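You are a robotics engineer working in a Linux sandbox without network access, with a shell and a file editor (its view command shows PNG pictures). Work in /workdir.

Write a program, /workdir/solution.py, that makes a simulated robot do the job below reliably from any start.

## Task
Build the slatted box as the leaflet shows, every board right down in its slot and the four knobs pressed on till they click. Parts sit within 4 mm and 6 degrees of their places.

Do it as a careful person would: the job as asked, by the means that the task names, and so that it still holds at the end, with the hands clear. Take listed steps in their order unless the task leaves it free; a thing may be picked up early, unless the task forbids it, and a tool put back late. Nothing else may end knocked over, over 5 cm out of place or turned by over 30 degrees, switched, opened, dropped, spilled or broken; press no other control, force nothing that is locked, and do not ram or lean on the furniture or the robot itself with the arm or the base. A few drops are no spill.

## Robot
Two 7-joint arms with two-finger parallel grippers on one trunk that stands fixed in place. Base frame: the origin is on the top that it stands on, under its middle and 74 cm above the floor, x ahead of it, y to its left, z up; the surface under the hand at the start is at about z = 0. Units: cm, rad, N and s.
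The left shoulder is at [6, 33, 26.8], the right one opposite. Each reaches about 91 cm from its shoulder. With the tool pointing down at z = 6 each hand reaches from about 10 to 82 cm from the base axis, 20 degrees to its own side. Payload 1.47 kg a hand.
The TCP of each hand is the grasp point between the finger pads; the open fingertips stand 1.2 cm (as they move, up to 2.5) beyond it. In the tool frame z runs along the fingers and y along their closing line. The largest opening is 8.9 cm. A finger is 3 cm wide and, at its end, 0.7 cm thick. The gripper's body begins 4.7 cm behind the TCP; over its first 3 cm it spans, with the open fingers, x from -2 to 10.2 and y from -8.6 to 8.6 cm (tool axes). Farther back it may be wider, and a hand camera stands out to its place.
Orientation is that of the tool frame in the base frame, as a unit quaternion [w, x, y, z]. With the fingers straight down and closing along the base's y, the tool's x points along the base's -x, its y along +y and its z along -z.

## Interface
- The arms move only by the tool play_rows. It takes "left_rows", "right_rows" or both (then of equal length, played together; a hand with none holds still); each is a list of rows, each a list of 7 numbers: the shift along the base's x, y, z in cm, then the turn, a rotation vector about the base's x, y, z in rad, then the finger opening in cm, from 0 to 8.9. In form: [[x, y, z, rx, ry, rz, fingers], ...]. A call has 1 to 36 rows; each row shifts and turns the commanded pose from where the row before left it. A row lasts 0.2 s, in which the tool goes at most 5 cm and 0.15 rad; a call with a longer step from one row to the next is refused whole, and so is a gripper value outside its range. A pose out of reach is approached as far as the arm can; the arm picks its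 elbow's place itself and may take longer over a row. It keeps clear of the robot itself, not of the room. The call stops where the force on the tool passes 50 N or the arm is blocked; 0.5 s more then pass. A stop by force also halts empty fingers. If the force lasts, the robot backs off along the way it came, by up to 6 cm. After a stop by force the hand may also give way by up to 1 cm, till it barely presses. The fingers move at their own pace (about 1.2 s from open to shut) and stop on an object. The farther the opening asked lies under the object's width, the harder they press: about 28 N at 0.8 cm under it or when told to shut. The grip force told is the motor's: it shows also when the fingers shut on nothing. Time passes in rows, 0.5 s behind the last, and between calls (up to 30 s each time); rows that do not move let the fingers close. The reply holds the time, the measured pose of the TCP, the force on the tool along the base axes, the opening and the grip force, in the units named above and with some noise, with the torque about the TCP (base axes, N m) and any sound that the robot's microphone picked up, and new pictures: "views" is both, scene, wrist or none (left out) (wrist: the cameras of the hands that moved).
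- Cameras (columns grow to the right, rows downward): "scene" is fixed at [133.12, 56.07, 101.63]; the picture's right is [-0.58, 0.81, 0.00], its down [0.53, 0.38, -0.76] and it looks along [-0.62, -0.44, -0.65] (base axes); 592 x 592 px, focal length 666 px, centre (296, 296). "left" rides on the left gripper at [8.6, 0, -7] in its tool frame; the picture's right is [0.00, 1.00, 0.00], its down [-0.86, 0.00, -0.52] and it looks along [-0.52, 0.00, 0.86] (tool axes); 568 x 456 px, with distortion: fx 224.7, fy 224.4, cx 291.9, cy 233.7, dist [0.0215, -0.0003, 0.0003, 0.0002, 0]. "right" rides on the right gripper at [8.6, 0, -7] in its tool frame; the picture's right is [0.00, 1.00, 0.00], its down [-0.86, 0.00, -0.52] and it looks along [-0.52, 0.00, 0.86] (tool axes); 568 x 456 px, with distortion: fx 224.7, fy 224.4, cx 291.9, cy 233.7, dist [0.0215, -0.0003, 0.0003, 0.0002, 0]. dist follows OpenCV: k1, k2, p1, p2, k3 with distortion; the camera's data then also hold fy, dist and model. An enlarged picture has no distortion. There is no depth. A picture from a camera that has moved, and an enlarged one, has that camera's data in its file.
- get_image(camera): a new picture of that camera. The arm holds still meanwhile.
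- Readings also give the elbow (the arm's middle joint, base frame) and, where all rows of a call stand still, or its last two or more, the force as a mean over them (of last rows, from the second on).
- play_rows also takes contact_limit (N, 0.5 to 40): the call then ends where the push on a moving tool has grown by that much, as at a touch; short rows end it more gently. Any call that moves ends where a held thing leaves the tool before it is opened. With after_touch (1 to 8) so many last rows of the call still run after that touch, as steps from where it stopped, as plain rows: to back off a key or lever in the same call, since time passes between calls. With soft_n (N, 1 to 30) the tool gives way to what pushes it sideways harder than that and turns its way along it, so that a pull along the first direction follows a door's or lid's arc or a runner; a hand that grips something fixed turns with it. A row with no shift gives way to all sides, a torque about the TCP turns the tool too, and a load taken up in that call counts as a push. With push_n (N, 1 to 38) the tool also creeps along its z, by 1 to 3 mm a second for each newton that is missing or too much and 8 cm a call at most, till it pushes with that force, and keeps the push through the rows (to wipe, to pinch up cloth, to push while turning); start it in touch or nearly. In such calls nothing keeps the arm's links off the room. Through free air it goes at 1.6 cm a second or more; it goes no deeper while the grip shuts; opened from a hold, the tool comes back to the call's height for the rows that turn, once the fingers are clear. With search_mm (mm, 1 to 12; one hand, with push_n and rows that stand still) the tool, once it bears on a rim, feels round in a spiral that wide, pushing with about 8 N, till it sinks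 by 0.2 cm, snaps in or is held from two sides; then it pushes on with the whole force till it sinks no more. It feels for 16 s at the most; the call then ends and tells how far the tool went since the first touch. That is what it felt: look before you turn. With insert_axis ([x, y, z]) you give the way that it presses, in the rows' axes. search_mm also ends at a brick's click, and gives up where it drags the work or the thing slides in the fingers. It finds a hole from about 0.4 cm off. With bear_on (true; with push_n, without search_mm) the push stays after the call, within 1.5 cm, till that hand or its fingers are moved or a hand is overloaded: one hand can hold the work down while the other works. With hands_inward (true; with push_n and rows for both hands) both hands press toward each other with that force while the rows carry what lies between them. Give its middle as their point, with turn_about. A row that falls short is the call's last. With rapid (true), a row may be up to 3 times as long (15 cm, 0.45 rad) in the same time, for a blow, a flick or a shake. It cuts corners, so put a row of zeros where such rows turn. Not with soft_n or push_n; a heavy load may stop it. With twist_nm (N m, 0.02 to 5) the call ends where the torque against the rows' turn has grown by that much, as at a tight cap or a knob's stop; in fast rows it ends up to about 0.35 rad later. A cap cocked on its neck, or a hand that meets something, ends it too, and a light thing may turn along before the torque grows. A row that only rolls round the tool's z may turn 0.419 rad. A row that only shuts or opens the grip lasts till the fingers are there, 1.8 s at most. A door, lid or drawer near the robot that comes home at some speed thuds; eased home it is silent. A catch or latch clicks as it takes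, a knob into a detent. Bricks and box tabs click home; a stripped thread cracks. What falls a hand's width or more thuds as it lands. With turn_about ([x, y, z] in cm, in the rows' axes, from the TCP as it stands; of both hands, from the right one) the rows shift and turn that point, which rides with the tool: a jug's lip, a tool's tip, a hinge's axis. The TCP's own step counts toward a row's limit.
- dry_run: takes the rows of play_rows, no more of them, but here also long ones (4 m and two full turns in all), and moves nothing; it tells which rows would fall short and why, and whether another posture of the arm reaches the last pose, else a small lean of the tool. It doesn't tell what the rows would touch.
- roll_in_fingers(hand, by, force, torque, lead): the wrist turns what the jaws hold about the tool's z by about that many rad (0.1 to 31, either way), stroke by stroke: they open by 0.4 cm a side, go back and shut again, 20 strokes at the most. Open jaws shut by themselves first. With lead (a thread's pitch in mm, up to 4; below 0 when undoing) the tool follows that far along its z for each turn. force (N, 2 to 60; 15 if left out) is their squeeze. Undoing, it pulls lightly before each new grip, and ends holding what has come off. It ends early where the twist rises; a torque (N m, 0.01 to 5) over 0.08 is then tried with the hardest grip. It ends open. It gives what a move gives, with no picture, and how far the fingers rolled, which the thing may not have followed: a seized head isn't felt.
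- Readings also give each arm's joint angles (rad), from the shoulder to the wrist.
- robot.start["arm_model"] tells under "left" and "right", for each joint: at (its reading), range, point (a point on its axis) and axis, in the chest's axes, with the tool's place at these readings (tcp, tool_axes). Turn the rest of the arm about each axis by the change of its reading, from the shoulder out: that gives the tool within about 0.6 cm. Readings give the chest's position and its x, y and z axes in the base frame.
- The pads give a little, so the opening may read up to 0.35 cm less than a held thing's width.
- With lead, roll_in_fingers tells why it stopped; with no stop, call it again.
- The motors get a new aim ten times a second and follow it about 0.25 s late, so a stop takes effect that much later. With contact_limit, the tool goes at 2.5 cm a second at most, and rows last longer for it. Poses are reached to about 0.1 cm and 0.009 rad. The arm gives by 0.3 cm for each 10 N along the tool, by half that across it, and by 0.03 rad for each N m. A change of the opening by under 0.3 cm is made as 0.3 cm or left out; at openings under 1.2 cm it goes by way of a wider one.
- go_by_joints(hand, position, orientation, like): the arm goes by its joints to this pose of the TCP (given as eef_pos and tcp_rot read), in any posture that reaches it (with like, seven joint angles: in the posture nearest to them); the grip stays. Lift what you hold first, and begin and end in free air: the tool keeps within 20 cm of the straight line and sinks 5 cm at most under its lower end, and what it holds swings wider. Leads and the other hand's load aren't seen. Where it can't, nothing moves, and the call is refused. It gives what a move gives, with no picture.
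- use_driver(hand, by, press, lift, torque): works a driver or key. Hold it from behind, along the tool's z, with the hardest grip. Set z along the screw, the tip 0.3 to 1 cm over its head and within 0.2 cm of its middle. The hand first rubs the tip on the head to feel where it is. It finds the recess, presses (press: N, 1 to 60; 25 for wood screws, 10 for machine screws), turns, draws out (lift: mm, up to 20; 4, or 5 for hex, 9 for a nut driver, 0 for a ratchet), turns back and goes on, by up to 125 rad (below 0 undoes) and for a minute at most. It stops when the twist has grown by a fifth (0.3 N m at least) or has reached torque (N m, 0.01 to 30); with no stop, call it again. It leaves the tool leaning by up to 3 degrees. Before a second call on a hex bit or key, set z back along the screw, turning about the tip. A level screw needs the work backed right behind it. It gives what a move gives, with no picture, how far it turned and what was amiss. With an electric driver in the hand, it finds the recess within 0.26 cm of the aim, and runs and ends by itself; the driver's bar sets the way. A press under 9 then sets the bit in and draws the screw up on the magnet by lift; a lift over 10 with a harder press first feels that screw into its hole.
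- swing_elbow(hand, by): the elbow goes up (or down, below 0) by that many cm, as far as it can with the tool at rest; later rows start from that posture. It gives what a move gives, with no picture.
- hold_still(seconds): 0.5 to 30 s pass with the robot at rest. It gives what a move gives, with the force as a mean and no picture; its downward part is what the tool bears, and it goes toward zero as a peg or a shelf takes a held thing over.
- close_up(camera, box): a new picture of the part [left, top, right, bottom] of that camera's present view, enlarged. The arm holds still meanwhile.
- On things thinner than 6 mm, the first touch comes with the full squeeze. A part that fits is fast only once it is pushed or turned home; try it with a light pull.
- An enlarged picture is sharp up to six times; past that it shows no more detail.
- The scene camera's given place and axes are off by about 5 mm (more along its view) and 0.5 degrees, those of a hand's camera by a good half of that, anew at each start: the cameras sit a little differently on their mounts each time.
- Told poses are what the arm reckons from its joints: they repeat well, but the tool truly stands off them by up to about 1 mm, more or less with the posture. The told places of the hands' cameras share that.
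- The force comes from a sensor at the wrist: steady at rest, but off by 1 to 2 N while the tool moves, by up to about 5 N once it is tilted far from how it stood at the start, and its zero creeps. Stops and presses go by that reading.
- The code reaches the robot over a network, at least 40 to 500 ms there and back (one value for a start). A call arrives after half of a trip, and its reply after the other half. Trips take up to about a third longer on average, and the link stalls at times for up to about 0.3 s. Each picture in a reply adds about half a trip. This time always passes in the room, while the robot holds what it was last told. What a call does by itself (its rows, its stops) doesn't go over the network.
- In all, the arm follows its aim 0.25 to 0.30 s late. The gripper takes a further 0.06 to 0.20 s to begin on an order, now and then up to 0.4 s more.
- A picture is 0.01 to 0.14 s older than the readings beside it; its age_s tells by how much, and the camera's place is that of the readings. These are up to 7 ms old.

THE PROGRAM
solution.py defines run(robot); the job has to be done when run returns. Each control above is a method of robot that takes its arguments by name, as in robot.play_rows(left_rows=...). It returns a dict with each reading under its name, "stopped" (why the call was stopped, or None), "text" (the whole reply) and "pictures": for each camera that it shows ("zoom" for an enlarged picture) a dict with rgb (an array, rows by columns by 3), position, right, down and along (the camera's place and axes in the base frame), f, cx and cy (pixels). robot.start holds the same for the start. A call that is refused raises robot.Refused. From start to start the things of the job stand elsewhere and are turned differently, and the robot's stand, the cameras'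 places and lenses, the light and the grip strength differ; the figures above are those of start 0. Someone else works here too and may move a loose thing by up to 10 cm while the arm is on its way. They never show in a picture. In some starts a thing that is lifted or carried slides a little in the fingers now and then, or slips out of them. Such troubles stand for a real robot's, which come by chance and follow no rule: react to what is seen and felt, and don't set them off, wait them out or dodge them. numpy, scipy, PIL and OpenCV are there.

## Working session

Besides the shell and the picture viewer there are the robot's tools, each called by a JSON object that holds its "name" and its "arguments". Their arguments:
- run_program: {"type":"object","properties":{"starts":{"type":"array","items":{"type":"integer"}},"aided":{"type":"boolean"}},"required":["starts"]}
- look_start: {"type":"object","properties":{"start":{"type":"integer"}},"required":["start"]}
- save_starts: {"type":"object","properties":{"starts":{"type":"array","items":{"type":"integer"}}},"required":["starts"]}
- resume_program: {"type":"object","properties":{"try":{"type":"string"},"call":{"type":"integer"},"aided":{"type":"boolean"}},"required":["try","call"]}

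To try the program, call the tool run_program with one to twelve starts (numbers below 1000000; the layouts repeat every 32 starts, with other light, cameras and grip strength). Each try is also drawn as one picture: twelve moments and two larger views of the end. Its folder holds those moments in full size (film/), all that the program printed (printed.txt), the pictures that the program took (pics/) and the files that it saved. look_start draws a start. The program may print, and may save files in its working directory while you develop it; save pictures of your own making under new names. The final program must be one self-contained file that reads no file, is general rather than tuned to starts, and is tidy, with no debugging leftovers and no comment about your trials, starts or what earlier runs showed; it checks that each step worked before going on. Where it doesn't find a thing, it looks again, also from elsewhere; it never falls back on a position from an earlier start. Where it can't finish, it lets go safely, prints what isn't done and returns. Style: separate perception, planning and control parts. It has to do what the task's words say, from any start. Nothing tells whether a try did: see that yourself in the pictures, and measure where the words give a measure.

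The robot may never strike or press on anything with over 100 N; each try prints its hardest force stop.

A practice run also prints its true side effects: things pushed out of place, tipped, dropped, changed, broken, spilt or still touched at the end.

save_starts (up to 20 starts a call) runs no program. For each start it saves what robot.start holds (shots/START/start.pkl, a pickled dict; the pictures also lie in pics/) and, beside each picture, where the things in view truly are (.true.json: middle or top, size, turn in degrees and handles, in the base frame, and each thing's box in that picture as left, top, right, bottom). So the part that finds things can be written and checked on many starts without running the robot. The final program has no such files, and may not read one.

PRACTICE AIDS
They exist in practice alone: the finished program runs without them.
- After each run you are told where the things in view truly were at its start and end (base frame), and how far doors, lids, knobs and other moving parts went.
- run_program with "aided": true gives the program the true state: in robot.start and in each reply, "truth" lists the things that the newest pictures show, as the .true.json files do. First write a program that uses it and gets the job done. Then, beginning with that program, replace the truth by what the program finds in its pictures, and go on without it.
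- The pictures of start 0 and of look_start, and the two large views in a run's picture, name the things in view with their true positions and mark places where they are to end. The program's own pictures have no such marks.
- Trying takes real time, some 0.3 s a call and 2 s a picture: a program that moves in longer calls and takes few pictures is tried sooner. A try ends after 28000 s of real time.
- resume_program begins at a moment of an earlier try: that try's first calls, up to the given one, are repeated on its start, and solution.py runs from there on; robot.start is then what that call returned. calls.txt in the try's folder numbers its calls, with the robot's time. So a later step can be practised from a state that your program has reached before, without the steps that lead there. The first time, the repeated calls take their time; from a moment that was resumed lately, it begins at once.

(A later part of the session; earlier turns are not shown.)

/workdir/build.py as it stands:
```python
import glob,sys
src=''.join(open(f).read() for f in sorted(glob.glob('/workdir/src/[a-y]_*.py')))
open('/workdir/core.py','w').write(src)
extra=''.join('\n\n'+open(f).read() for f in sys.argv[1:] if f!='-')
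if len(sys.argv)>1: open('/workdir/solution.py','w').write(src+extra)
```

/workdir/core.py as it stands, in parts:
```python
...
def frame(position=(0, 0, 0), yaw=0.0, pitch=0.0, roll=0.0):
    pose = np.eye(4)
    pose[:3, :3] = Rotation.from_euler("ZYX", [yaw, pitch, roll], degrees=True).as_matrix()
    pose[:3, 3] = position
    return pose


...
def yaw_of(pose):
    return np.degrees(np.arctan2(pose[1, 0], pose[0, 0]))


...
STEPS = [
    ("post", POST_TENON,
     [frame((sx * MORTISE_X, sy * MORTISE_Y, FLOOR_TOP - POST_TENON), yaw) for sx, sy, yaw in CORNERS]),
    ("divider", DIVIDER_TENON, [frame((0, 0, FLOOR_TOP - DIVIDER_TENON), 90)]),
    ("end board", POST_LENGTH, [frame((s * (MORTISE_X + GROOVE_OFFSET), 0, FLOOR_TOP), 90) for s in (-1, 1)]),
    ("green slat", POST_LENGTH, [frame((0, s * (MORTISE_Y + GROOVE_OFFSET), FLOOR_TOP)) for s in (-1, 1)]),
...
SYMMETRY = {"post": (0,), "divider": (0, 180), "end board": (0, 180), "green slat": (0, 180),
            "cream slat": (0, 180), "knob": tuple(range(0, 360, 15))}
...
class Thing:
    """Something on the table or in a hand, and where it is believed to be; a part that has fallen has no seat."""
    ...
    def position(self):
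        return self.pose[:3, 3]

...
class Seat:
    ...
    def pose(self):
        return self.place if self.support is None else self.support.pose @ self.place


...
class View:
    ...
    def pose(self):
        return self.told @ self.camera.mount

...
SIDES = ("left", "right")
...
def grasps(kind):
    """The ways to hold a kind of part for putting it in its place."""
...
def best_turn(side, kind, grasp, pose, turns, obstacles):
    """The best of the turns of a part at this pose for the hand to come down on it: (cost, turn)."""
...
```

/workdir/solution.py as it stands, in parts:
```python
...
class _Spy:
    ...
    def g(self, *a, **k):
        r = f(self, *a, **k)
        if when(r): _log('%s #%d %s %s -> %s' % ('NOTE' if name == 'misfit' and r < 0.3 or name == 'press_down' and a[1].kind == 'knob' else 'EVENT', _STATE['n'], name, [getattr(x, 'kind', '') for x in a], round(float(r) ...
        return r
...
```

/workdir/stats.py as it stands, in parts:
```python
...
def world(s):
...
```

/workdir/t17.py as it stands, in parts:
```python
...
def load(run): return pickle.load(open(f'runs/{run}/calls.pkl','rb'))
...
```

```bash
cd /workdir && cat src/f_job.py
```

```text
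# ======================================================================================================
# The job
# ======================================================================================================

CLICK_FORCES = (12, 20, 26, 32, 38)
SEATING_FORCES = (8, 14)
# Where a part is tried, off the aim, while it catches on the rim of its seat.
NUDGES = ((0, 0), (0.1, 0.1), (-0.1, -0.1), (0.1, -0.1), (-0.1, 0.1), (0.25, 0), (-0.25, 0), (0, 0.25), (0, -0.25))
TOLERANCE = 0.3               # by which a part may be off its place and still count as seated


class Stuck(Exception):
    """The job can't go on."""


class Builder:
    def __init__(self, robot):
        self.arms = {side: Arm(robot, side) for side in SIDES}
        self.scene_eye = Eye(robot, "scene")
        self.scene = Scene()
        self.floor = None
        self.seats = []           # the places in the box
        self.slots = []           # the places in the holders

    # ---- moving

    def travel(self, arm, goal, alone=True):
        """Takes a hand to a pose at carrying height or above; with `alone` the other makes room first."""
        for other in self.arms.values():
            if alone and other is not arm:
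                self.travel(other, RESTS[other.side], alone=False)
        if np.abs(arm.tool - goal)[:3].max() > 0.2:
            for station in route(arm.side, arm.aim, goal, round(arm.opening, 1), self.scene.things, arm.load):
                stopped = arm.glide(station, stride=3.5)
                arm.raise_elbow()
                if stopped and arm.glide(at_height(arm.aim, HIGH_WAY), at_height(station, HIGH_WAY), station):
                    raise Stuck(f"the {arm.side} arm is blocked")

    # ---- looking round

    def look_from_afar(self, things=()):
        bodies = [body for arm in self.arms.values() for body in arm.body()]
        return self.scene_eye.look(self.scene_eye.start_pose, things, bodies)

    def look_twice(self, arm, part, support):
        """Views of a part from the hand and from afar, both set right by the support; None if that has moved."""
        things = [part, support] if support else [part]
        near = arm.look(things)
        if support and not self.scene.track([near], support):
            return None
        far = self.look_from_afar(things)
        known = [thing for thing in self.scene.group(support) if thing is not part] if support else []
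        return [near, far] if not known or self.scene.align(far, known) else [near]

    def look_round(self, spot, radius):
        """Views of what is round a spot, from two sides and from afar."""
        arm, views = self.arms["left" if spot[1] > 0 else "right"], []
        area = [Thing("area", frame((*spot[:2], 0)), [turned([(radius, 0), (radius, 10)], "plain", sides=8)])]
        for turn in (-75, 75):
            self.travel(arm, viewpoint(arm.side, (*spot[:2], 3), turn, 25))
            views.append(arm.look(area))
        return [*views, self.look_from_afar(area)]

    def overviews(self):
        """Pairs of pictures of the table, from one lookout after the other."""
        for lookout in LOOKOUTS:
            views = []
            for side, arm in self.arms.items():
                self.travel(arm, lookout[side], alone=False)
                views.append(arm.look())
            yield views

    def survey(self):
        """Finds the floor board, the holders with their parts, the leaflet and the knobs."""
        scene, missing = self.scene, ["floor", *HOLDERS, "leaflet"]
        for views in self.overviews():
            for kind in missing:
                scene.discover(views, kind)
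            missing = [kind for kind in missing if not scene.of_kind(kind)]
            if not missing:
                scene.discover_knobs(views)
                return views
        raise Stuck("not found: " + ", ".join(missing))

    def calibrate(self, arm):
        """Learns how a hand's camera sits on its mount, from views of the floor board from three sides."""
        for _ in range(3):
            views = []
            for turn in (-85, 0, 85):
                self.travel(arm, viewpoint(arm.side, self.floor.position, turn, 21))
                views.append(arm.look([self.floor]))
            if self.scene.calibrate(views, self.floor):
                return
            self.search(self.floor)
        raise Stuck("the floor board can't be made out clearly")

    def calibrate_scene_camera(self):
        view = self.look_from_afar()
        if self.scene.align(view, [thing for thing in self.scene.things if thing.kind != "leaflet"], reach=3.0):
            self.scene_eye.camera = view.camera

    def search(self, thing):
        """Looks all over the table for a thing, and its group, that isn't where it was."""
        if thing.kind == "knob" and not thing.support:
            return self.search_knobs()
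        if not any(self.scene.relocate(views, thing) for views in self.overviews()):
            raise Stuck(f"lost sight of the {(thing.support or thing).kind}")

    def search_knobs(self):
        scene = self.scene
        scene.things = scene.apart_from([knob for knob in scene.of_kind("knob") if knob.seat and not knob.support])
        for views in self.overviews():
            scene.discover_knobs(views)
            if len(scene.of_kind("knob")) >= len(CORNERS):
                break

    def recover(self, part, seats):
        """Finds a part that has gone astray: in one of these seats, or wherever it has got to."""
        scene, part.seat = self.scene, None
        self.empty_hands()
        views = self.look_round(part.middle, 22)
        if any(scene.find_seated(views, part, seat) for seat in seats):
            return
        for views in itertools.chain([views], ([*views, self.look_from_afar()] for views in self.overviews())):
            if scene.find_fallen(views, part, 0.4):
                radius = np.linalg.norm(part.corners() - part.middle, axis=1).max() + 3
                if scene.find_fallen(self.look_round(part.middle, radius), part, 0.55):
                    return
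        raise Stuck(f"a {part.kind} has fallen and can't be found")

    # ---- taking and putting

    def sight(self, arm, transfer):
        """Looks at a part from where it is to be taken; False if the plan has to be made anew."""
        part, scene = transfer.part, self.scene
        planned = part.pose = part.pose @ frame(yaw=transfer.pick_turn)
        arm.asked_opening = transfer.grasp.opening
        self.travel(arm, hover_over(part.kind, part.pose @ transfer.grasp.pose))
        view = arm.look(scene.group(part))
        if not part.seat:
            if not scene.refit([view, self.look_from_afar([part])], part):
                raise Astray
            return is_near(part.pose, planned, 1.0, 5)
        if not scene.track([view], part):
            self.search(part)
            return False
        if part.support:
            fit([view], [part], scene.things, IN_SLOT, reach=0.7)
        else:
            part.pose = frame((*part.position[:2], 0), yaw_of(planned))
            part.seat = table_seat(part.pose)
        scene.read_grooves(view)
        if part.solids is PLAIN_POST:
            self.travel(arm, viewpoint(arm.side, part.position, 0, 22))
            scene.read_grooves(arm.look([part]))
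            return False
        return is_near(part.pose, planned, 1.5, 8)

    def seize(self, arm, part, grasp, way_back):
        """Comes up to a part from that far back and grips it; if the fingers don't get it, goes back there."""
        goal = part.pose @ grasp.pose
        near = shifted(goal, 5.5 * unit(way_back))
        arm.glide(shifted(goal, way_back), near)
        arm.settle(near, tolerance=0.15)
        touched = arm.feel_along((goal - near)[:3, 3], 6)
        if not touched or is_near(arm.tool, goal, 0.5, 3):
            if not touched:
                arm.settle(goal)
            if touched or grasp.by_rims and arm.feel_along((0, 0, -0.9), 3, stride=0.15):
                arm.rise(0.35)
            arm.grip(0)
            if arm.holds(grasp):
                arm.load, part.seat = (part, grasp), None
                return True
            arm.grip(grasp.opening)
        arm.glide(shifted(goal, way_back))
        return False

    def take(self, arm, part, grasp):
        """Comes down on a part, grips it and lifts it."""
        goal = part.pose @ grasp.pose
        way_up = (hover_over(part.kind, goal) - goal)[:3, 3]
        if not self.seize(arm, part, grasp, way_up):
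            raise Astray
        arm.glide(shifted(arm.aim, way_up), stride=1.5)

    def hand_over(self, giver, handover):
        """Passes the part in one hand to the other."""
        (part, grasp), taker = giver.load, self.arms[other_side(giver.side)]
        self.travel(giver, handover.pose @ grasp.pose)
        taker.asked_opening = handover.grasp.opening
        for _ in range(3):
            self.travel(taker, part.pose @ handover.grasp.pose @ frame((0, 0, -10)), alone=False)
            giver.grip(0)
            self.scene.refit([taker.look([part], giver.body()), giver.look([part], taker.body()),
                              self.look_from_afar([part])], part)
            giver.load = (part, replace(grasp, pose=inverse(part.pose) @ giver.tool))
            if self.seize(taker, part, handover.grasp, -9 * taker.aim[:3, 2]):
                giver.release()
                giver.glide(giver.aim @ frame((0, 0, -8)))
                return taker
        raise Stuck(f"a {part.kind} can't be passed to the other hand")

    def take_aim(self, arm, seat, turn):
        """Looks at the part in the hand and at its seat: the tool's pose with the part seated.

        None if the seat isn't where it was.
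        """
        part, grasp = arm.load
        views = self.look_twice(arm, part, seat.support)
        if views is None:
            return None
        self.scene.follow_in_hand(views, part, arm.tool)
        arm.load = (part, replace(grasp, pose=inverse(part.pose) @ arm.tool))
        return seat.pose @ frame(yaw=turn) @ arm.load[1].pose

    def lower(self, arm, seat, goal, limit):
        """Lowers the tool till the push grows by the limit, slowly near the rim and the bottom: by how much it is short."""
        heights = [arm.aim[2, 3] - goal[2, 3]]
        while heights[-1] > -1.4:
            heights.append(heights[-1] - (0.5 if 1.0 < heights[-1] < seat.depth - 0.8 else 0.2))
        arm.play([shifted(arm.aim, (0, 0, height - heights[0])) for height in heights[1:]], contact_limit=limit)
        return arm.tool[2, 3] - goal[2, 3]

    def insert(self, arm, seat, goal):
        """Lowers the part in the hand into its seat; True if it is felt to be in, and can't but slide home."""
        corners = apply(goal @ inverse(arm.tool), arm.load[0].corners())
        foot = apply(inverse(goal), corners[corners[:, 2] < corners[:, 2].min() + 0.5])
        for nudge in NUDGES:
            above = shifted(goal, seat.pose[:3, :3] @ (*nudge, seat.depth + 0.7))
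            arm.glide(above, stride=1.5)
            arm.settle(above, foot)
            short = self.lower(arm, seat, goal, 7)
            if not seat.support:
                return True
            if not -0.4 < short - seat.depth < 0.4:
                break
        if short > 0.4:
            short = self.lower(arm, seat, goal, 11)
        return -0.4 < short < max(0.4, min(seat.depth - 3, 1.5))

    def shows_seated(self, arm, seat, turn):
        """Whether the part in the hand is seen in its seat, having slid in the fingers on the way."""
        part = arm.load[0]
        part.pose = seat.pose @ frame(yaw=turn)
        views = self.look_twice(arm, part, seat.support)
        return bool(views) and self.scene.misfit(views, part) < TOLERANCE

    def put(self, arm, seat, grasp):
        """Brings the part in the hand to a seat and lets it go there; False if it doesn't get in."""
        part, others = arm.load[0], self.scene.apart_from([arm.load[0]])
        for _ in range(1 if part.kind == "knob" else 2):
            cost, turn = best_turn(arm.side, part.kind, grasp, seat.pose, seat.turns, others)
            if cost == np.inf:
                return False
            self.travel(arm, hover_over(part.kind, seat.pose @ frame(yaw=turn) @ grasp.pose))
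            goal = self.take_aim(arm, seat, turn)
            if goal is None:
                self.search(seat.support)
                continue
            if (not is_near(arm.load[1].pose, grasp.pose, 0.6, 4)
                    and best_turn(arm.side, part.kind, arm.load[1], seat.pose, [turn], others)[0] == np.inf):
                if seat.support is self.floor:
                    return False
                goal = seat.pose @ frame(yaw=turn) @ grasp.pose      # the slot levels a part that has swung
                arm.glide(at_height(goal, arm.aim[2, 3]))
            elif seat.support and arm.aim[2, 3] > goal[2, 3] + seat.depth + 4:
                arm.glide(shifted(goal, (0, 0, seat.depth + 2.5)))
                goal = self.take_aim(arm, seat, turn)
            if goal is not None and (self.insert(arm, seat, goal) or self.shows_seated(arm, seat, turn)):
                arm.release()
                part.pose, part.seat = seat.pose @ frame(yaw=turn), seat
                arm.rise_to(max(carry_height(part.kind), arm.aim[2, 3] + 4))
                return True
            arm.rise_to(carry_height(part.kind))
        seat.setbacks.append((arm.side, grasp.tilt))
        return False

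    def empty_hands(self):
        """Lays what is still in a hand on a bare spot, and lifts both hands clear."""
        for arm in self.arms.values():
            while arm.load:
                with suppress(Astray):
                    arm.rise_to(CARRY_HEIGHT)
                    for spot in bare_spots(self.scene.apart_from([arm.load[0]]))[:1]:
                        self.travel(arm, tool_pose((*spot[:2, 3], CARRY_HEIGHT), 0))
                    arm.feel_along((0, 0, -CARRY_HEIGHT), 4)
                    arm.release()
            arm.rise_to(CARRY_HEIGHT)

    def press_down(self, arm, part, grasp, forces):
        """Presses with the shut fingertips on a part's top where it was held: by how much that is then too high."""
        back, top = arm.aim, apply(part.pose, (grasp.pose[0, 3], 0, part.height))
        tip = (-np.clip(tilt_of(back) / 12, -1.3, 1.3), 0, fingertip_reach(0))
        on_top = shifted(back, top - apply(back, tip))
        above = at_height(on_top, max(back[2, 3], on_top[2, 3] + 1.5))
        arm.grip(0)
        arm.glide(above)
        arm.settle(above)
        touched = arm.feel_along((0, 0, (on_top - above)[2, 3] - 1.3), 5, stride=0.25)
        lowest = apply(arm.press(forces) if touched else arm.tool, tip)
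        arm.asked_opening = grasp.opening
        arm.glide(above)
        return lowest[2] - top[2] if touched else np.inf

    def confirm(self, arm, part, grasp):
        """Makes sure that a part that has been let go in the box is right down in its place; False if it isn't."""
        self.travel(arm, hover_over(part.kind, part.pose @ grasp.pose))
        if part.kind == "knob":
            clicks = arm.clicks
            for _ in range(2):
                height = self.press_down(arm, part, grasp, CLICK_FORCES)
                if arm.clicks > clicks:
                    return True
            return height < TOLERANCE
        views = self.look_twice(arm, part, part.support)
        return (views and self.scene.misfit(views, part) < TOLERANCE
                or self.press_down(arm, part, grasp, SEATING_FORCES) < TOLERANCE)

    def carry_out(self, transfer):
        arm, part, grasp, seats = self.arms[transfer.side], transfer.part, transfer.grasp, [transfer.seat]
        try:
            if not self.sight(arm, transfer):
                return
            seats += [part.seat] if part.seat else []
            seats += stopovers(self.scene.things, part.kind, self.vacant(self.slots, part.kind))
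            self.take(arm, part, grasp)
            if transfer.handover:
                arm, grasp = self.hand_over(arm, transfer.handover), transfer.handover.grasp
            if not any(self.put(arm, seat, grasp) for seat in seats):
                raise Astray
            if not part.support:      # laid on the table, it may have rolled over
                self.recover(part, [])
        except Astray:
            self.recover(part, seats)
        if part.seat in self.seats and not self.confirm(arm, part, grasp):
            self.recover(part, [])

    def drag_clear(self, part):
        """Drags a fallen part that can't be gripped where it lies into the open; False if there is no way."""
        way = dragging(self.scene.things, part)
        if way:
            side, tool, shift = way
            arm = self.arms[side]
            arm.asked_opening = 0
            self.travel(arm, hover_over(part.kind, tool))
            arm.glide(shifted(tool, (0, 0, 1.5)))
            if arm.feel_along((0, 0, -2.5), 3, stride=0.25):
                arm.drag(shift)
            self.recover(part, [])
        return bool(way)

    # ---- the steps

    def vacant(self, seats, kind):
        """Those of the seats for this kind of part in which nothing stands."""
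        return [seat for seat in seats if seat.kind == kind and not occupants(seat, self.scene.of_kind(kind))]

    def unfilled(self, kind):
        """The seats in the box that haven't got their part of this kind for good."""
        return [seat for seat in self.seats
                if seat.kind == kind and all(thing.seat is not seat for thing in self.scene.things)]

    def plan(self, kind):
        things, free_seats = self.scene.things, self.vacant(self.slots + self.seats, kind)
        parts = [part for part in self.scene.of_kind(kind) if part.seat not in self.seats]
        for part in parts:
            if not part.seat:
                return (righting(things, part) if kind == "knob"
                        else rescue(things, part, stopovers(things, kind, free_seats)))
        return next_transfer(things, parts, self.unfilled(kind), free_seats)

    def do_step(self, kind):
        for _ in range(6 * len(self.unfilled(kind)) + 6):
            if kind == "knob" and len(self.scene.of_kind(kind)) < len(CORNERS):
                self.search_knobs()
            transfer = self.plan(kind)
            if transfer:
                self.carry_out(transfer)
            elif not any(self.drag_clear(part) for part in self.scene.of_kind(kind) if not part.seat):
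                raise Stuck(f"there is no way to bring a {kind} to its place")
            if not self.unfilled(kind):
                return
        raise Stuck(f"too many attempts at a {kind}")

    def prepare(self):
        """Finds the kit and learns how the three cameras sit."""
        for arm in self.arms.values():
            arm.untwist()
        views = self.survey()
        self.floor = self.scene.of_kind("floor")[0]
        self.slots = [thing.seat for thing in self.scene.things if thing.support]
        self.seats = [Seat(kind, place, self.floor, depth, SYMMETRY[kind])
                      for kind, depth, places in STEPS for place in places]
        for arm in reversed(self.arms.values()):
            self.calibrate(arm)
        for thing in self.scene.things:
            if thing is not self.floor and not thing.support:
                self.scene.track(views, thing)
        self.calibrate_scene_camera()

    def inspect(self):
        """The parts at the top of the finished box that don't show in their places."""
        views = self.look_round(self.floor.position, 16)[:2]
        self.scene.track(views, self.floor)
        return [part for part in self.scene.group(self.floor)[1:]
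                if part.kind not in ("post", "green slat") and self.scene.misfit(views, part) > 0.7]

    def build(self):
        self.prepare()
        for kind, _, _ in STEPS:
            self.do_step(kind)
        for part in self.inspect():
            print(f"Not sure that the {part.kind} at {part.position[:2].round()} is right in its place.")

    def withdraw(self):
        self.empty_hands()
        for arm in self.arms.values():
            self.travel(arm, RESTS[arm.side], alone=False)


def run(robot):
    builder = Builder(robot)
    try:
        builder.build()
    except (Stuck, robot.Refused) as reason:
        print(f"Can't go on: {reason}.")
        for kind, _, places in STEPS:
            left = len(builder.unfilled(kind)) if builder.seats else len(places)
            if left:
                print(f"Not done: {kind}, {left} of {len(places)}.")
    with suppress(Stuck, robot.Refused):
        builder.withdraw()
```

```bash
cd /workdir && cat hook.py drop.py q1.py ev.sh
```

```text
# ---- development hook (not part of the final program)
import pickle as _pk, time as _time, traceback as _tb, zlib as _zl
_LOG = open('log.txt', 'w'); _CALLS = []; _STATE = {'truth': [], 'n': 0}
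def _log(*a):
    print(*a, file=_LOG, flush=True)
def _r(a, n=2): return np.round(np.asarray(a, float), n).tolist()
_NAMES = {'floor': 'mortised floor board', 'post': 'corner post', 'green slat': 'side slat', 'cream slat': 'side slat', 'end board': 'end board', 'divider': 'divider board', 'knob': 'post knob'}
_HT = {'floor': 1.8, 'post': 11.5, 'green slat': 4.6, 'cream slat': 4.6, 'end board': 9.2, 'divider': 9.2, 'knob': 2.3}
def _err(t):
    c = [q for q in _STATE['truth'] if q['name'] == _NAMES.get(t.kind)]
    if not c: return ''
    mid = apply(t.pose, (0, 0, _HT[t.kind] / 2))
    q = min(c, key=lambda q: np.linalg.norm(np.array(q['centre']) - mid))
    e = (mid - q['centre']) @ t.pose[:3, :3]
    return ' ERR(own axes) %s yaw %.1f tilt %s/%.1f' % (_r(e), wrap(2 * (yaw_of(t.pose) - q['yaw'])) / 2 if t.kind != 'knob' else 0, q['tilt'], lean_of(t.pose))
class _Spy:
    def __init__(s, robot): s._r = robot; s.start = robot.start; s.Refused = robot.Refused
    def __getattr__(s, name):
        f = getattr(s._r, name)
        def call(**kw):
            rep = f(**kw); _STATE['n'] += 1
            if rep.get('pictures') and 'truth' in rep: _STATE['truth'] = rep['truth'] + (_STATE['truth'] if kw.get('camera') == 'scene' else [])
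            keep = dict(rep); keep['pictures'] = {k: dict(v, rgb=cv2.imencode('.png', v['rgb'])[1]) for k, v in rep.get('pictures', {}).items()}
            _CALLS.append((name, kw, keep))
            if 'truth' in rep and rep.get('pictures'):
                for q in rep['truth']:
                    if q['tilt'] > 12 and q['name'] != 'leaflet' and not _STATE.get('drops'): _log('TILTED #%d' % _STATE['n'], q['name'], q['centre'], q['yaw'], q['tilt'])
            side = 'left' if 'left_rows' in kw or kw.get('hand') == 'left' else 'right'
            if side + '_eef_pos' in rep:
                rows = np.array(kw.get(side + '_rows', [[0] * 7]))
                extra = [l for l in rep['text'].split('\n') if not l.startswith(('t:', 'left_', 'right_', 'chest', 'left joints', 'right joints', 'truth', 'TRUTH'))]
                _log(' #%d t=%.1f %s %dx%s g%.1f %s -> %s F%s T%s op %.2f/%.0f el%s %s' % (_STATE['n'], rep['t'], side[0], len(rows), _r(rows[:, :3].sum(0)), rows[-1, 6], {k: v for k, v in kw.items() if 'rows' not in k} or '', rep[side + '_eef_pos'], rep[side + '_wrist_force'], rep[side + '_torque'], rep[side + '_opening'], rep[side + '_finger_force'], _r(rep[side + '_elbow'], 0), ' | '.join(extra)[:400].replace("the force on the tool changed by as much as was asked; the commanded pose now lies on the row's line, as far along as the tool got", 'TOUCH')))
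                for l in extra:
                    if 'as much as was asked' not in l and l != 'heard: snap' and not (name == 'swing_elbow' and 'out of reach' in l): _log('EVENT #%d t=%.0f %s %s' % (_STATE['n'], rep['t'], rep[side + '_eef_pos'], l[:150]))
            else: _log(' #%d %s %s' % (_STATE['n'], name, kw))
            return rep
        return call
_fit0, _loc0, _agr0, _nt0, _gt0 = fit, locate, agreement, next_transfer, groove_turn
def fit(views, things, scene, spread, reach=1.0, pivot=None, calibrate=False):
    before = things[0].pose.copy(); _fit0(views, things, scene, spread, reach, pivot, calibrate)
    if spread is FIXED:
        _log('   align', _r(views[0].camera.mount[:3, 3]), _r(np.degrees(step_between(np.eye(4), views[0].camera.mount)[3:])), round(float(_agr0(views, things, scene)), 2))
    elif not _STATE.get('quiet'):
        ref = before if pivot is None else pivot
        d = inverse(ref) @ things[0].pose @ inverse(before) @ ref
        due, met = outline_met(views, things, scene)
        _log('   fit %s(%d)%s moved %s rot %s met %.0f/%.0f=%.2f at %s %.1f%s' % (things[0].kind, len(things), ' in hand' if pivot is not None else '', _r(d[:3, 3]), _r(np.degrees(step_between(np.eye(4), d)[3:])), met, due, met / max(due, 1e-6), _r(things[0].position), yaw_of(things[0].pose), _err(things[0])), *([[_r(outline_met([v], things, scene), 0) for v in views]] if len(views) == 2 else []))
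        if calibrate: _log('   mount', _r(views[0].camera.mount[:3, 3]), _r(np.degrees(step_between(np.eye(4), views[0].camera.mount)[3:])), [round(float(_agr0([v], things, scene)), 2) for v in views])
def locate(views, things, others, count=4):
    res = _loc0(views, things, others, count)
    _log('   locate', things[0].kind, [(round(float(a), 2), _r(p[:2, 3], 1), round(yaw_of(p))) for a, p in res[:6]]); return res
def next_transfer(*a):
    t = _nt0(*a)
    if t: _log('PLAN %s %s %s -> %s tilt %.0f grasp %s cost %.1f' % (t.side, t.part.kind, _r(t.part.position, 1), _r(t.seat.pose[:3, 3], 1), tilt_of(t.grasp.pose), _r(t.grasp.pose[:3, 3], 1), t.cost))
    return t
def groove_turn(view, post, scene):
    r = _gt0(view, post, scene)
    c = [q for q in _STATE['truth'] if q['name'] == 'corner post' and np.linalg.norm(np.array(q['centre'][:2]) - post.position[:2]) < 2]
    _log('   grooves', r, 'yaw', None if r is None else round(wrap(yaw_of(post.pose) + r)), 'truth', [q['yaw'] for q in c]); return r
def _wrap(cls, name, when=lambda r: True):
    f = getattr(cls, name)
    def g(self, *a, **k):
        r = f(self, *a, **k)
        if when(r): _log('%s #%d %s %s -> %s' % ('NOTE' if name == 'misfit' and r < 0.3 or name == 'press_down' and a[1].kind == 'knob' else 'EVENT', _STATE['n'], name, [getattr(x, 'kind', '') for x in a], round(float(r), 2) if isinstance(r, float) else r))
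        return r
    setattr(cls, name, g)
for _n in ('insert', 'put', 'confirm'): _wrap(Builder, _n, lambda r: not r)
for _n in ('search', 'search_knobs', 'press_down'): _wrap(Builder, _n)
for _n in ('track', 'calibrate', 'align'): _wrap(Scene, _n, lambda r: not r)
_wrap(Scene, 'misfit')
_ranked0, _rescue0, _ff0 = ranked, rescue, Scene.find_fallen
def ranked(views, things, others, poses, spread):
    q = _STATE.get('quiet'); _STATE['quiet'] = True; res = _ranked0(views, things, others, poses, spread); _STATE['quiet'] = q
    if spread is FALLEN: _log('   ranked', [(round(float(a), 2), _r(apply(p, (0, 0, things[0].height / 2)), 1), _r(p[:3, 2], 1)) for a, p in res[:4]])
    return res
def rescue(*a):
    t0 = _time.process_time(); t = _rescue0(*a)
    _log('EVENT rescue', t and '%s %s rims %s tilt %.0f roll %.0f grasp %s -> %s %s cost %.1f' % (t.side, t.part.kind, t.grasp.by_rims, tilt_of(t.part.pose @ frame(yaw=t.pick_turn) @ t.grasp.pose), roll_of(t.part.pose @ frame(yaw=t.pick_turn) @ t.grasp.pose), _r(t.grasp.pose[:3, 3], 1), t.handover and (_r(t.handover.grasp.pose[:3, 3], 1), round(tilt_of(t.handover.grasp.pose))), _r(t.seat.pose[:3, 3], 0), t.cost), '%.0fs' % (_time.process_time() - t0))
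    return t
def _ff(self, views, part, share):
    pack = lambda t: (t.kind, t.pose, t.solids is PLAIN_POST)
    _pk.dump(dict(views=[dict(rgb=cv2.imencode('.png', v.rgb.astype(np.uint8))[1], focal=v.focal, centre=v.centre, told=v.told, mount=v.camera.mount, cast=v.camera.cast, blockers=[(b.pose, [s.corners for s in b.solids]) for b in v.blockers]) for v in views], others=[pack(t) for t in self.things if t is not part], part=pack(part), truth=_STATE['truth']), open('hunt%03d.pkl' % _STATE['n'], 'wb'))
    t0 = _time.process_time(); r = _ff0(self, views, part, share)
    _log('EVENT #%d find_fallen %s -> %s %s lean %.0f %s %.0fs' % (_STATE['n'], part.kind, r, _r(part.middle, 1), lean_of(part.pose), _err(part), _time.process_time() - t0)); return r
Scene.find_fallen = _ff
_wrap(Scene, 'find_seated', lambda r: r)
_wrap(Scene, 'refit', lambda r: not r)
_wrap(Builder, 'seize', lambda r: not r)
_lower0 = Builder.lower
def _lower(self, arm, seat, goal, limit):
    r = _lower0(self, arm, seat, goal, limit)
    if abs(r) > 0.4: _log('EVENT #%d lower %s short %.2f' % (_STATE['n'], seat.kind, r))
    return r
Builder.lower = _lower
_run0 = run
def run(robot):
    t0 = _time.time()
    try: _run0(_Spy(robot))
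    except Exception: _log(_tb.format_exc()); print(_tb.format_exc()[-600:])
    finally:
        if not _STATE.get('replay'): _pk.dump((robot.start, _CALLS), open('calls.pkl', 'wb'))
        print('calls', len(_CALLS), 'real', round(_time.time() - t0), 'cpu', round(_time.process_time()))
# ---- development: lets parts fall on purpose, to practise the recovery
def _drop(self, arm, goal, rng):
    poses = sweep(arm.side, arm.aim, goal, 3.5); k = int(rng.integers(1, len(poses) + 1))
    poses = poses[:k + 3] + [poses[:k + 3][-1]] * 3
    rows = [[*step_between(a, b), 0.0 if i < k else 5.0] for i, (a, b) in enumerate(zip([arm.aim, *poses], poses))]
    arm.asked_opening = 5.0
    _log('EVENT DROP', arm.load[0].kind, _r(poses[k][:3, 3], 0))
    arm.take_in(arm.robot.play_rows(**{arm.side + '_rows': np.round(rows, 5).tolist()}))
_take0, _carry0 = Builder.take, Builder.carry_out
def _carry(self, transfer):
    _STATE['transfer'] = transfer; return _carry0(self, transfer)
def _take(self, arm, part, grasp):
    seated = part.seat; _take0(self, arm, part, grasp); t = _STATE['transfer']
    if seated and _STATE['drops'].get(part.kind, 0) > 0:
        _STATE['drops'][part.kind] -= 1
        if _STATE['drops'][part.kind] == 0:
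            turn = best_turn(arm.side, part.kind, grasp, t.seat.pose, t.seat.turns, self.scene.apart_from([part]))[1]
            _drop(self, arm, hover_over(part.kind, t.seat.pose @ frame(yaw=turn) @ grasp.pose), _STATE['rng'])
Builder.take, Builder.carry_out = _take, _carry
_STATE['drops'] = {'none': 0}
_run1 = _run0
def _quick(robot):
    _STATE['rng'] = rng = np.random.default_rng(int(robot.start['pictures']['scene']['rgb'].sum()))
    b = Builder(robot); b.prepare()
    for kind in KINDS(rng):
        _STATE['drops'] = {kind: 1}
        try:
            for _ in range(7):
                fallen = [p for p in b.scene.of_kind(kind) if not p.seat]
                if not fallen and not _STATE['drops'][kind]: _log('EVENT OK', kind); print('OK', kind); break
                t = b.plan(kind)
                if not t: raise Stuck('no plan')
                b.carry_out(t)
            else: raise Stuck('too many')
        except Stuck as e:
            _log('EVENT FAIL', kind, e); print('FAIL', kind, e); b.withdraw()
def _full(robot):
    _STATE['rng'] = rng = np.random.default_rng(int(robot.start['pictures']['scene']['rgb'].sum()))
    _STATE['drops'] = {k: int(rng.integers(1, 1 + len(p))) for k, _, p in STEPS if k in KINDS(np.random.default_rng(int(rng.bit_generator.seed_seq.entropy)))}
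    _run1(robot)
KINDS = lambda rng: ['green slat', 'end board', 'post', 'divider', 'knob']
_run0 = _quick
_rescue1 = rescue
def rescue(things, part, seats):
    return _rescue1(things, part, [s for s in seats if part.kind in ('post', 'divider', 'knob') or s.support.kind != 'floor'])
#!/bin/bash
# compact events of a batch: ev.sh 016
for d in /workdir/runs/$1_*; do echo "== $(basename $d): $(grep -v '^calls' $d/printed.txt | tail -2 | tr '\n' ' ' | cut -c1-150) snaps $(grep -c 'heard: snap' $d/log.txt)"; grep -E "^EVENT|^TILTED|Error" $d/log.txt | sed -e "s/^EVENT //; s/'', //g; s/, ''//g; s/; the commanded pose.*//; s/stopped in row [0-9]* //; s/'//g" | cut -c1-${2:-110} | head -${3:-14} | tr '\n' ';'; echo; done
```

```bash
cd /workdir && python build.py && cat > t29.py <<'EOF'
from dv import *
import sys,glob,re
L=pickle.load(open('leaflets.pkl','rb'))
for d in sorted(glob.glob('runs/0[1-9]*_start*/log.txt')):
    m=re.findall(r'fit leaflet.*at \[(.*?)\] (\S+)',open(d).read())
    if m: L[int(d.split('start')[1].split('/')[0])%32]=frame([float(v) for v in m[-1][0].split(',')],float(m[-1][1]))
s=int(sys.argv[1])
W=stats.world(s)+[Thing('leaflet',L[s])]; fl=[t for t in W if t.kind=='floor'][0]
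for t in W:
    if t.kind in('floor','leaflet','knob') or 'holder' in t.kind: print(t.kind,t.position.round(1),round(yaw_of(t.pose)))
# put everything but the knobs in place
for kind,depth,places in STEPS[:-1]:
    for t,p in zip([t for t in W if t.kind==kind],places): t.pose=fl.pose@p
for p in STEPS[-1][2]:
    P=fl.pose@p
    print('seat',P[:3,3].round(1))
    for side in SIDES:
        print('  ',side,[(g.tilt,round(best_turn(side,'knob',g,P,SYMMETRY['knob'],[t for t in W if t.kind!='knob'])[0],1)) for g in grasps('knob')])
for k in [t for t in W if t.kind=='knob']:
    print('knob',k.position.round(1))
    for side in SIDES:
        print('  ',side,[(g.tilt,round(best_turn(side,'knob',g,k.pose,SYMMETRY['knob'],[t for t in W if t is not k])[0],1)) for g in grasps('knob')])
EOF
python t29.py 31
```

```text
floor [58.   0.6  0. ] 131
knob [ 25.4 -44.3   0. ] 45
knob [ 39.8 -12.1   0. ] 156
post holder [42.6 42.4  0. ] -163
board holder [49.9 25.5  0. ] 155
slat holder [ 50.  -30.2   0. ] 83
leaflet [28.2  6.3  0.1] 10
seat [69.7 -3.4 11.2]
   left [(0, inf), (10, inf), (20, np.float64(0.6)), (30, np.float64(0.0)), (38, np.float64(0.0)), (-10, inf), (-20, np.float64(3.9)), (-30, np.float64(2.6))]
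   right [(0, inf), (10, np.float64(1.1)), (20, np.float64(0.0)), (30, np.float64(0.0)), (38, np.float64(0.0)), (-10, np.float64(3.5)), (-20, np.float64(2.3)), (-30, np.float64(1.8))]
seat [55.7 12.7 11.2]
   left [(0, np.float64(0.0)), (10, np.float64(0.0)), (20, np.float64(0.0)), (30, np.float64(0.0)), (38, np.float64(0.0)), (-10, np.float64(0.0)), (-20, np.float64(0.2)), (-30, np.float64(0.4))]
   right [(0, np.float64(7.8)), (10, np.float64(0.3)), (20, np.float64(0.0)), (30, np.float64(0.0)), (38, np.float64(0.0)), (-10, np.float64(2.4)), (-20, np.float64(1.7)), (-30, np.float64(1.5))]
seat [46.3  4.6 11.2]
   left [(0, np.float64(0.0)), (10, np.float64(0.0)), (20, np.float64(0.0)), (30, np.float64(0.0)), (38, np.float64(0.0)), (-10, np.float64(0.0)), (-20, np.float64(0.0)), (-30, np.float64(0.1))]
   right [(0, np.float64(0.0)), (10, np.float64(0.0)), (20, np.float64(0.0)), (30, np.float64(0.0)), (38, np.float64(0.0)), (-10, np.float64(0.0)), (-20, np.float64(0.3)), (-30, np.float64(0.5))]
seat [ 60.3 -11.5  11.2]
   left [(0, inf), (10, np.float64(1.1)), (20, np.float64(0.0)), (30, np.float64(0.0)), (38, np.float64(0.0)), (-10, np.float64(6.1)), (-20, np.float64(2.4)), (-30, np.float64(1.8))]
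   right [(0, np.float64(0.0)), (10, np.float64(0.0)), (20, np.float64(0.0)), (30, np.float64(0.0)), (38, np.float64(0.0)), (-10, np.float64(0.3)), (-20, np.float64(0.6)), (-30, np.float64(0.7))]
knob [ 25.4 -44.3   0. ]
   left [(0, inf), (10, inf), (20, inf), (30, inf), (38, inf), (-10, inf), (-20, inf), (-30, inf)]
   right [(0, np.float64(0.0)), (10, np.float64(0.4)), (20, np.float64(0.8)), (30, np.float64(0.9)), (38, np.float64(1.1)), (-10, np.float64(0.0)), (-20, np.float64(0.0)), (-30, np.float64(0.0))]
knob [ 39.8 -12.1   0. ]
   left [(0, np.float64(0.0)), (10, np.float64(0.0)), (20, np.float64(0.0)), (30, np.float64(0.0)), (38, np.float64(0.0)), (-10, np.float64(0.3)), (-20, np.float64(0.5)), (-30, np.float64(0.8))]
   right [(0, np.float64(0.0)), (10, np.float64(0.0)), (20, np.float64(0.0)), (30, np.float64(0.0)), (38, np.float64(0.2)), (-10, np.float64(0.0)), (-20, np.float64(0.0)), (-30, np.float64(0.1))]
```

```bash
cd /workdir && ls -d runs/*start31* runs/*start63* 2>/dev/null; for d in runs/*start31*; do echo $d; grep PLAN $d/log.txt | tail -6; cat $d/printed.txt | tail -3; done
```

```text
runs/016_start31
runs/016_start31
PLAN right cream slat [52.1, -30.4, 0.6] -> [53.1, -3.6, 6.4] tilt 0 grasp [3.2, 0.0, 4.8] cost 1.2
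PLAN right cream slat [52.1, -30.4, 0.5] -> [53.1, -3.6, 6.4] tilt 0 grasp [3.2, 0.0, 4.8] cost 1.2
PLAN right knob [39.8, -12.0, 0.0] -> [69.8, -3.3, 11.2] tilt 20 grasp [0.0, 0.0, 3.1] cost 1.6
PLAN left knob [28.3, -25.3, -0.0] -> [55.4, 12.6, 11.3] tilt 10 grasp [0.0, 0.0, 2.9] cost 0.7
PLAN right knob [25.4, -44.3, 0.0] -> [60.3, -11.6, 11.2] tilt 0 grasp [0.0, 0.0, 2.7] cost 0.0
PLAN right knob [33.2, -35.7, -0.1] -> [46.2, 4.5, 11.3] tilt 0 grasp [0.0, 0.0, 2.7] cost 0.0
calls 337 real 1032 cpu 65
```

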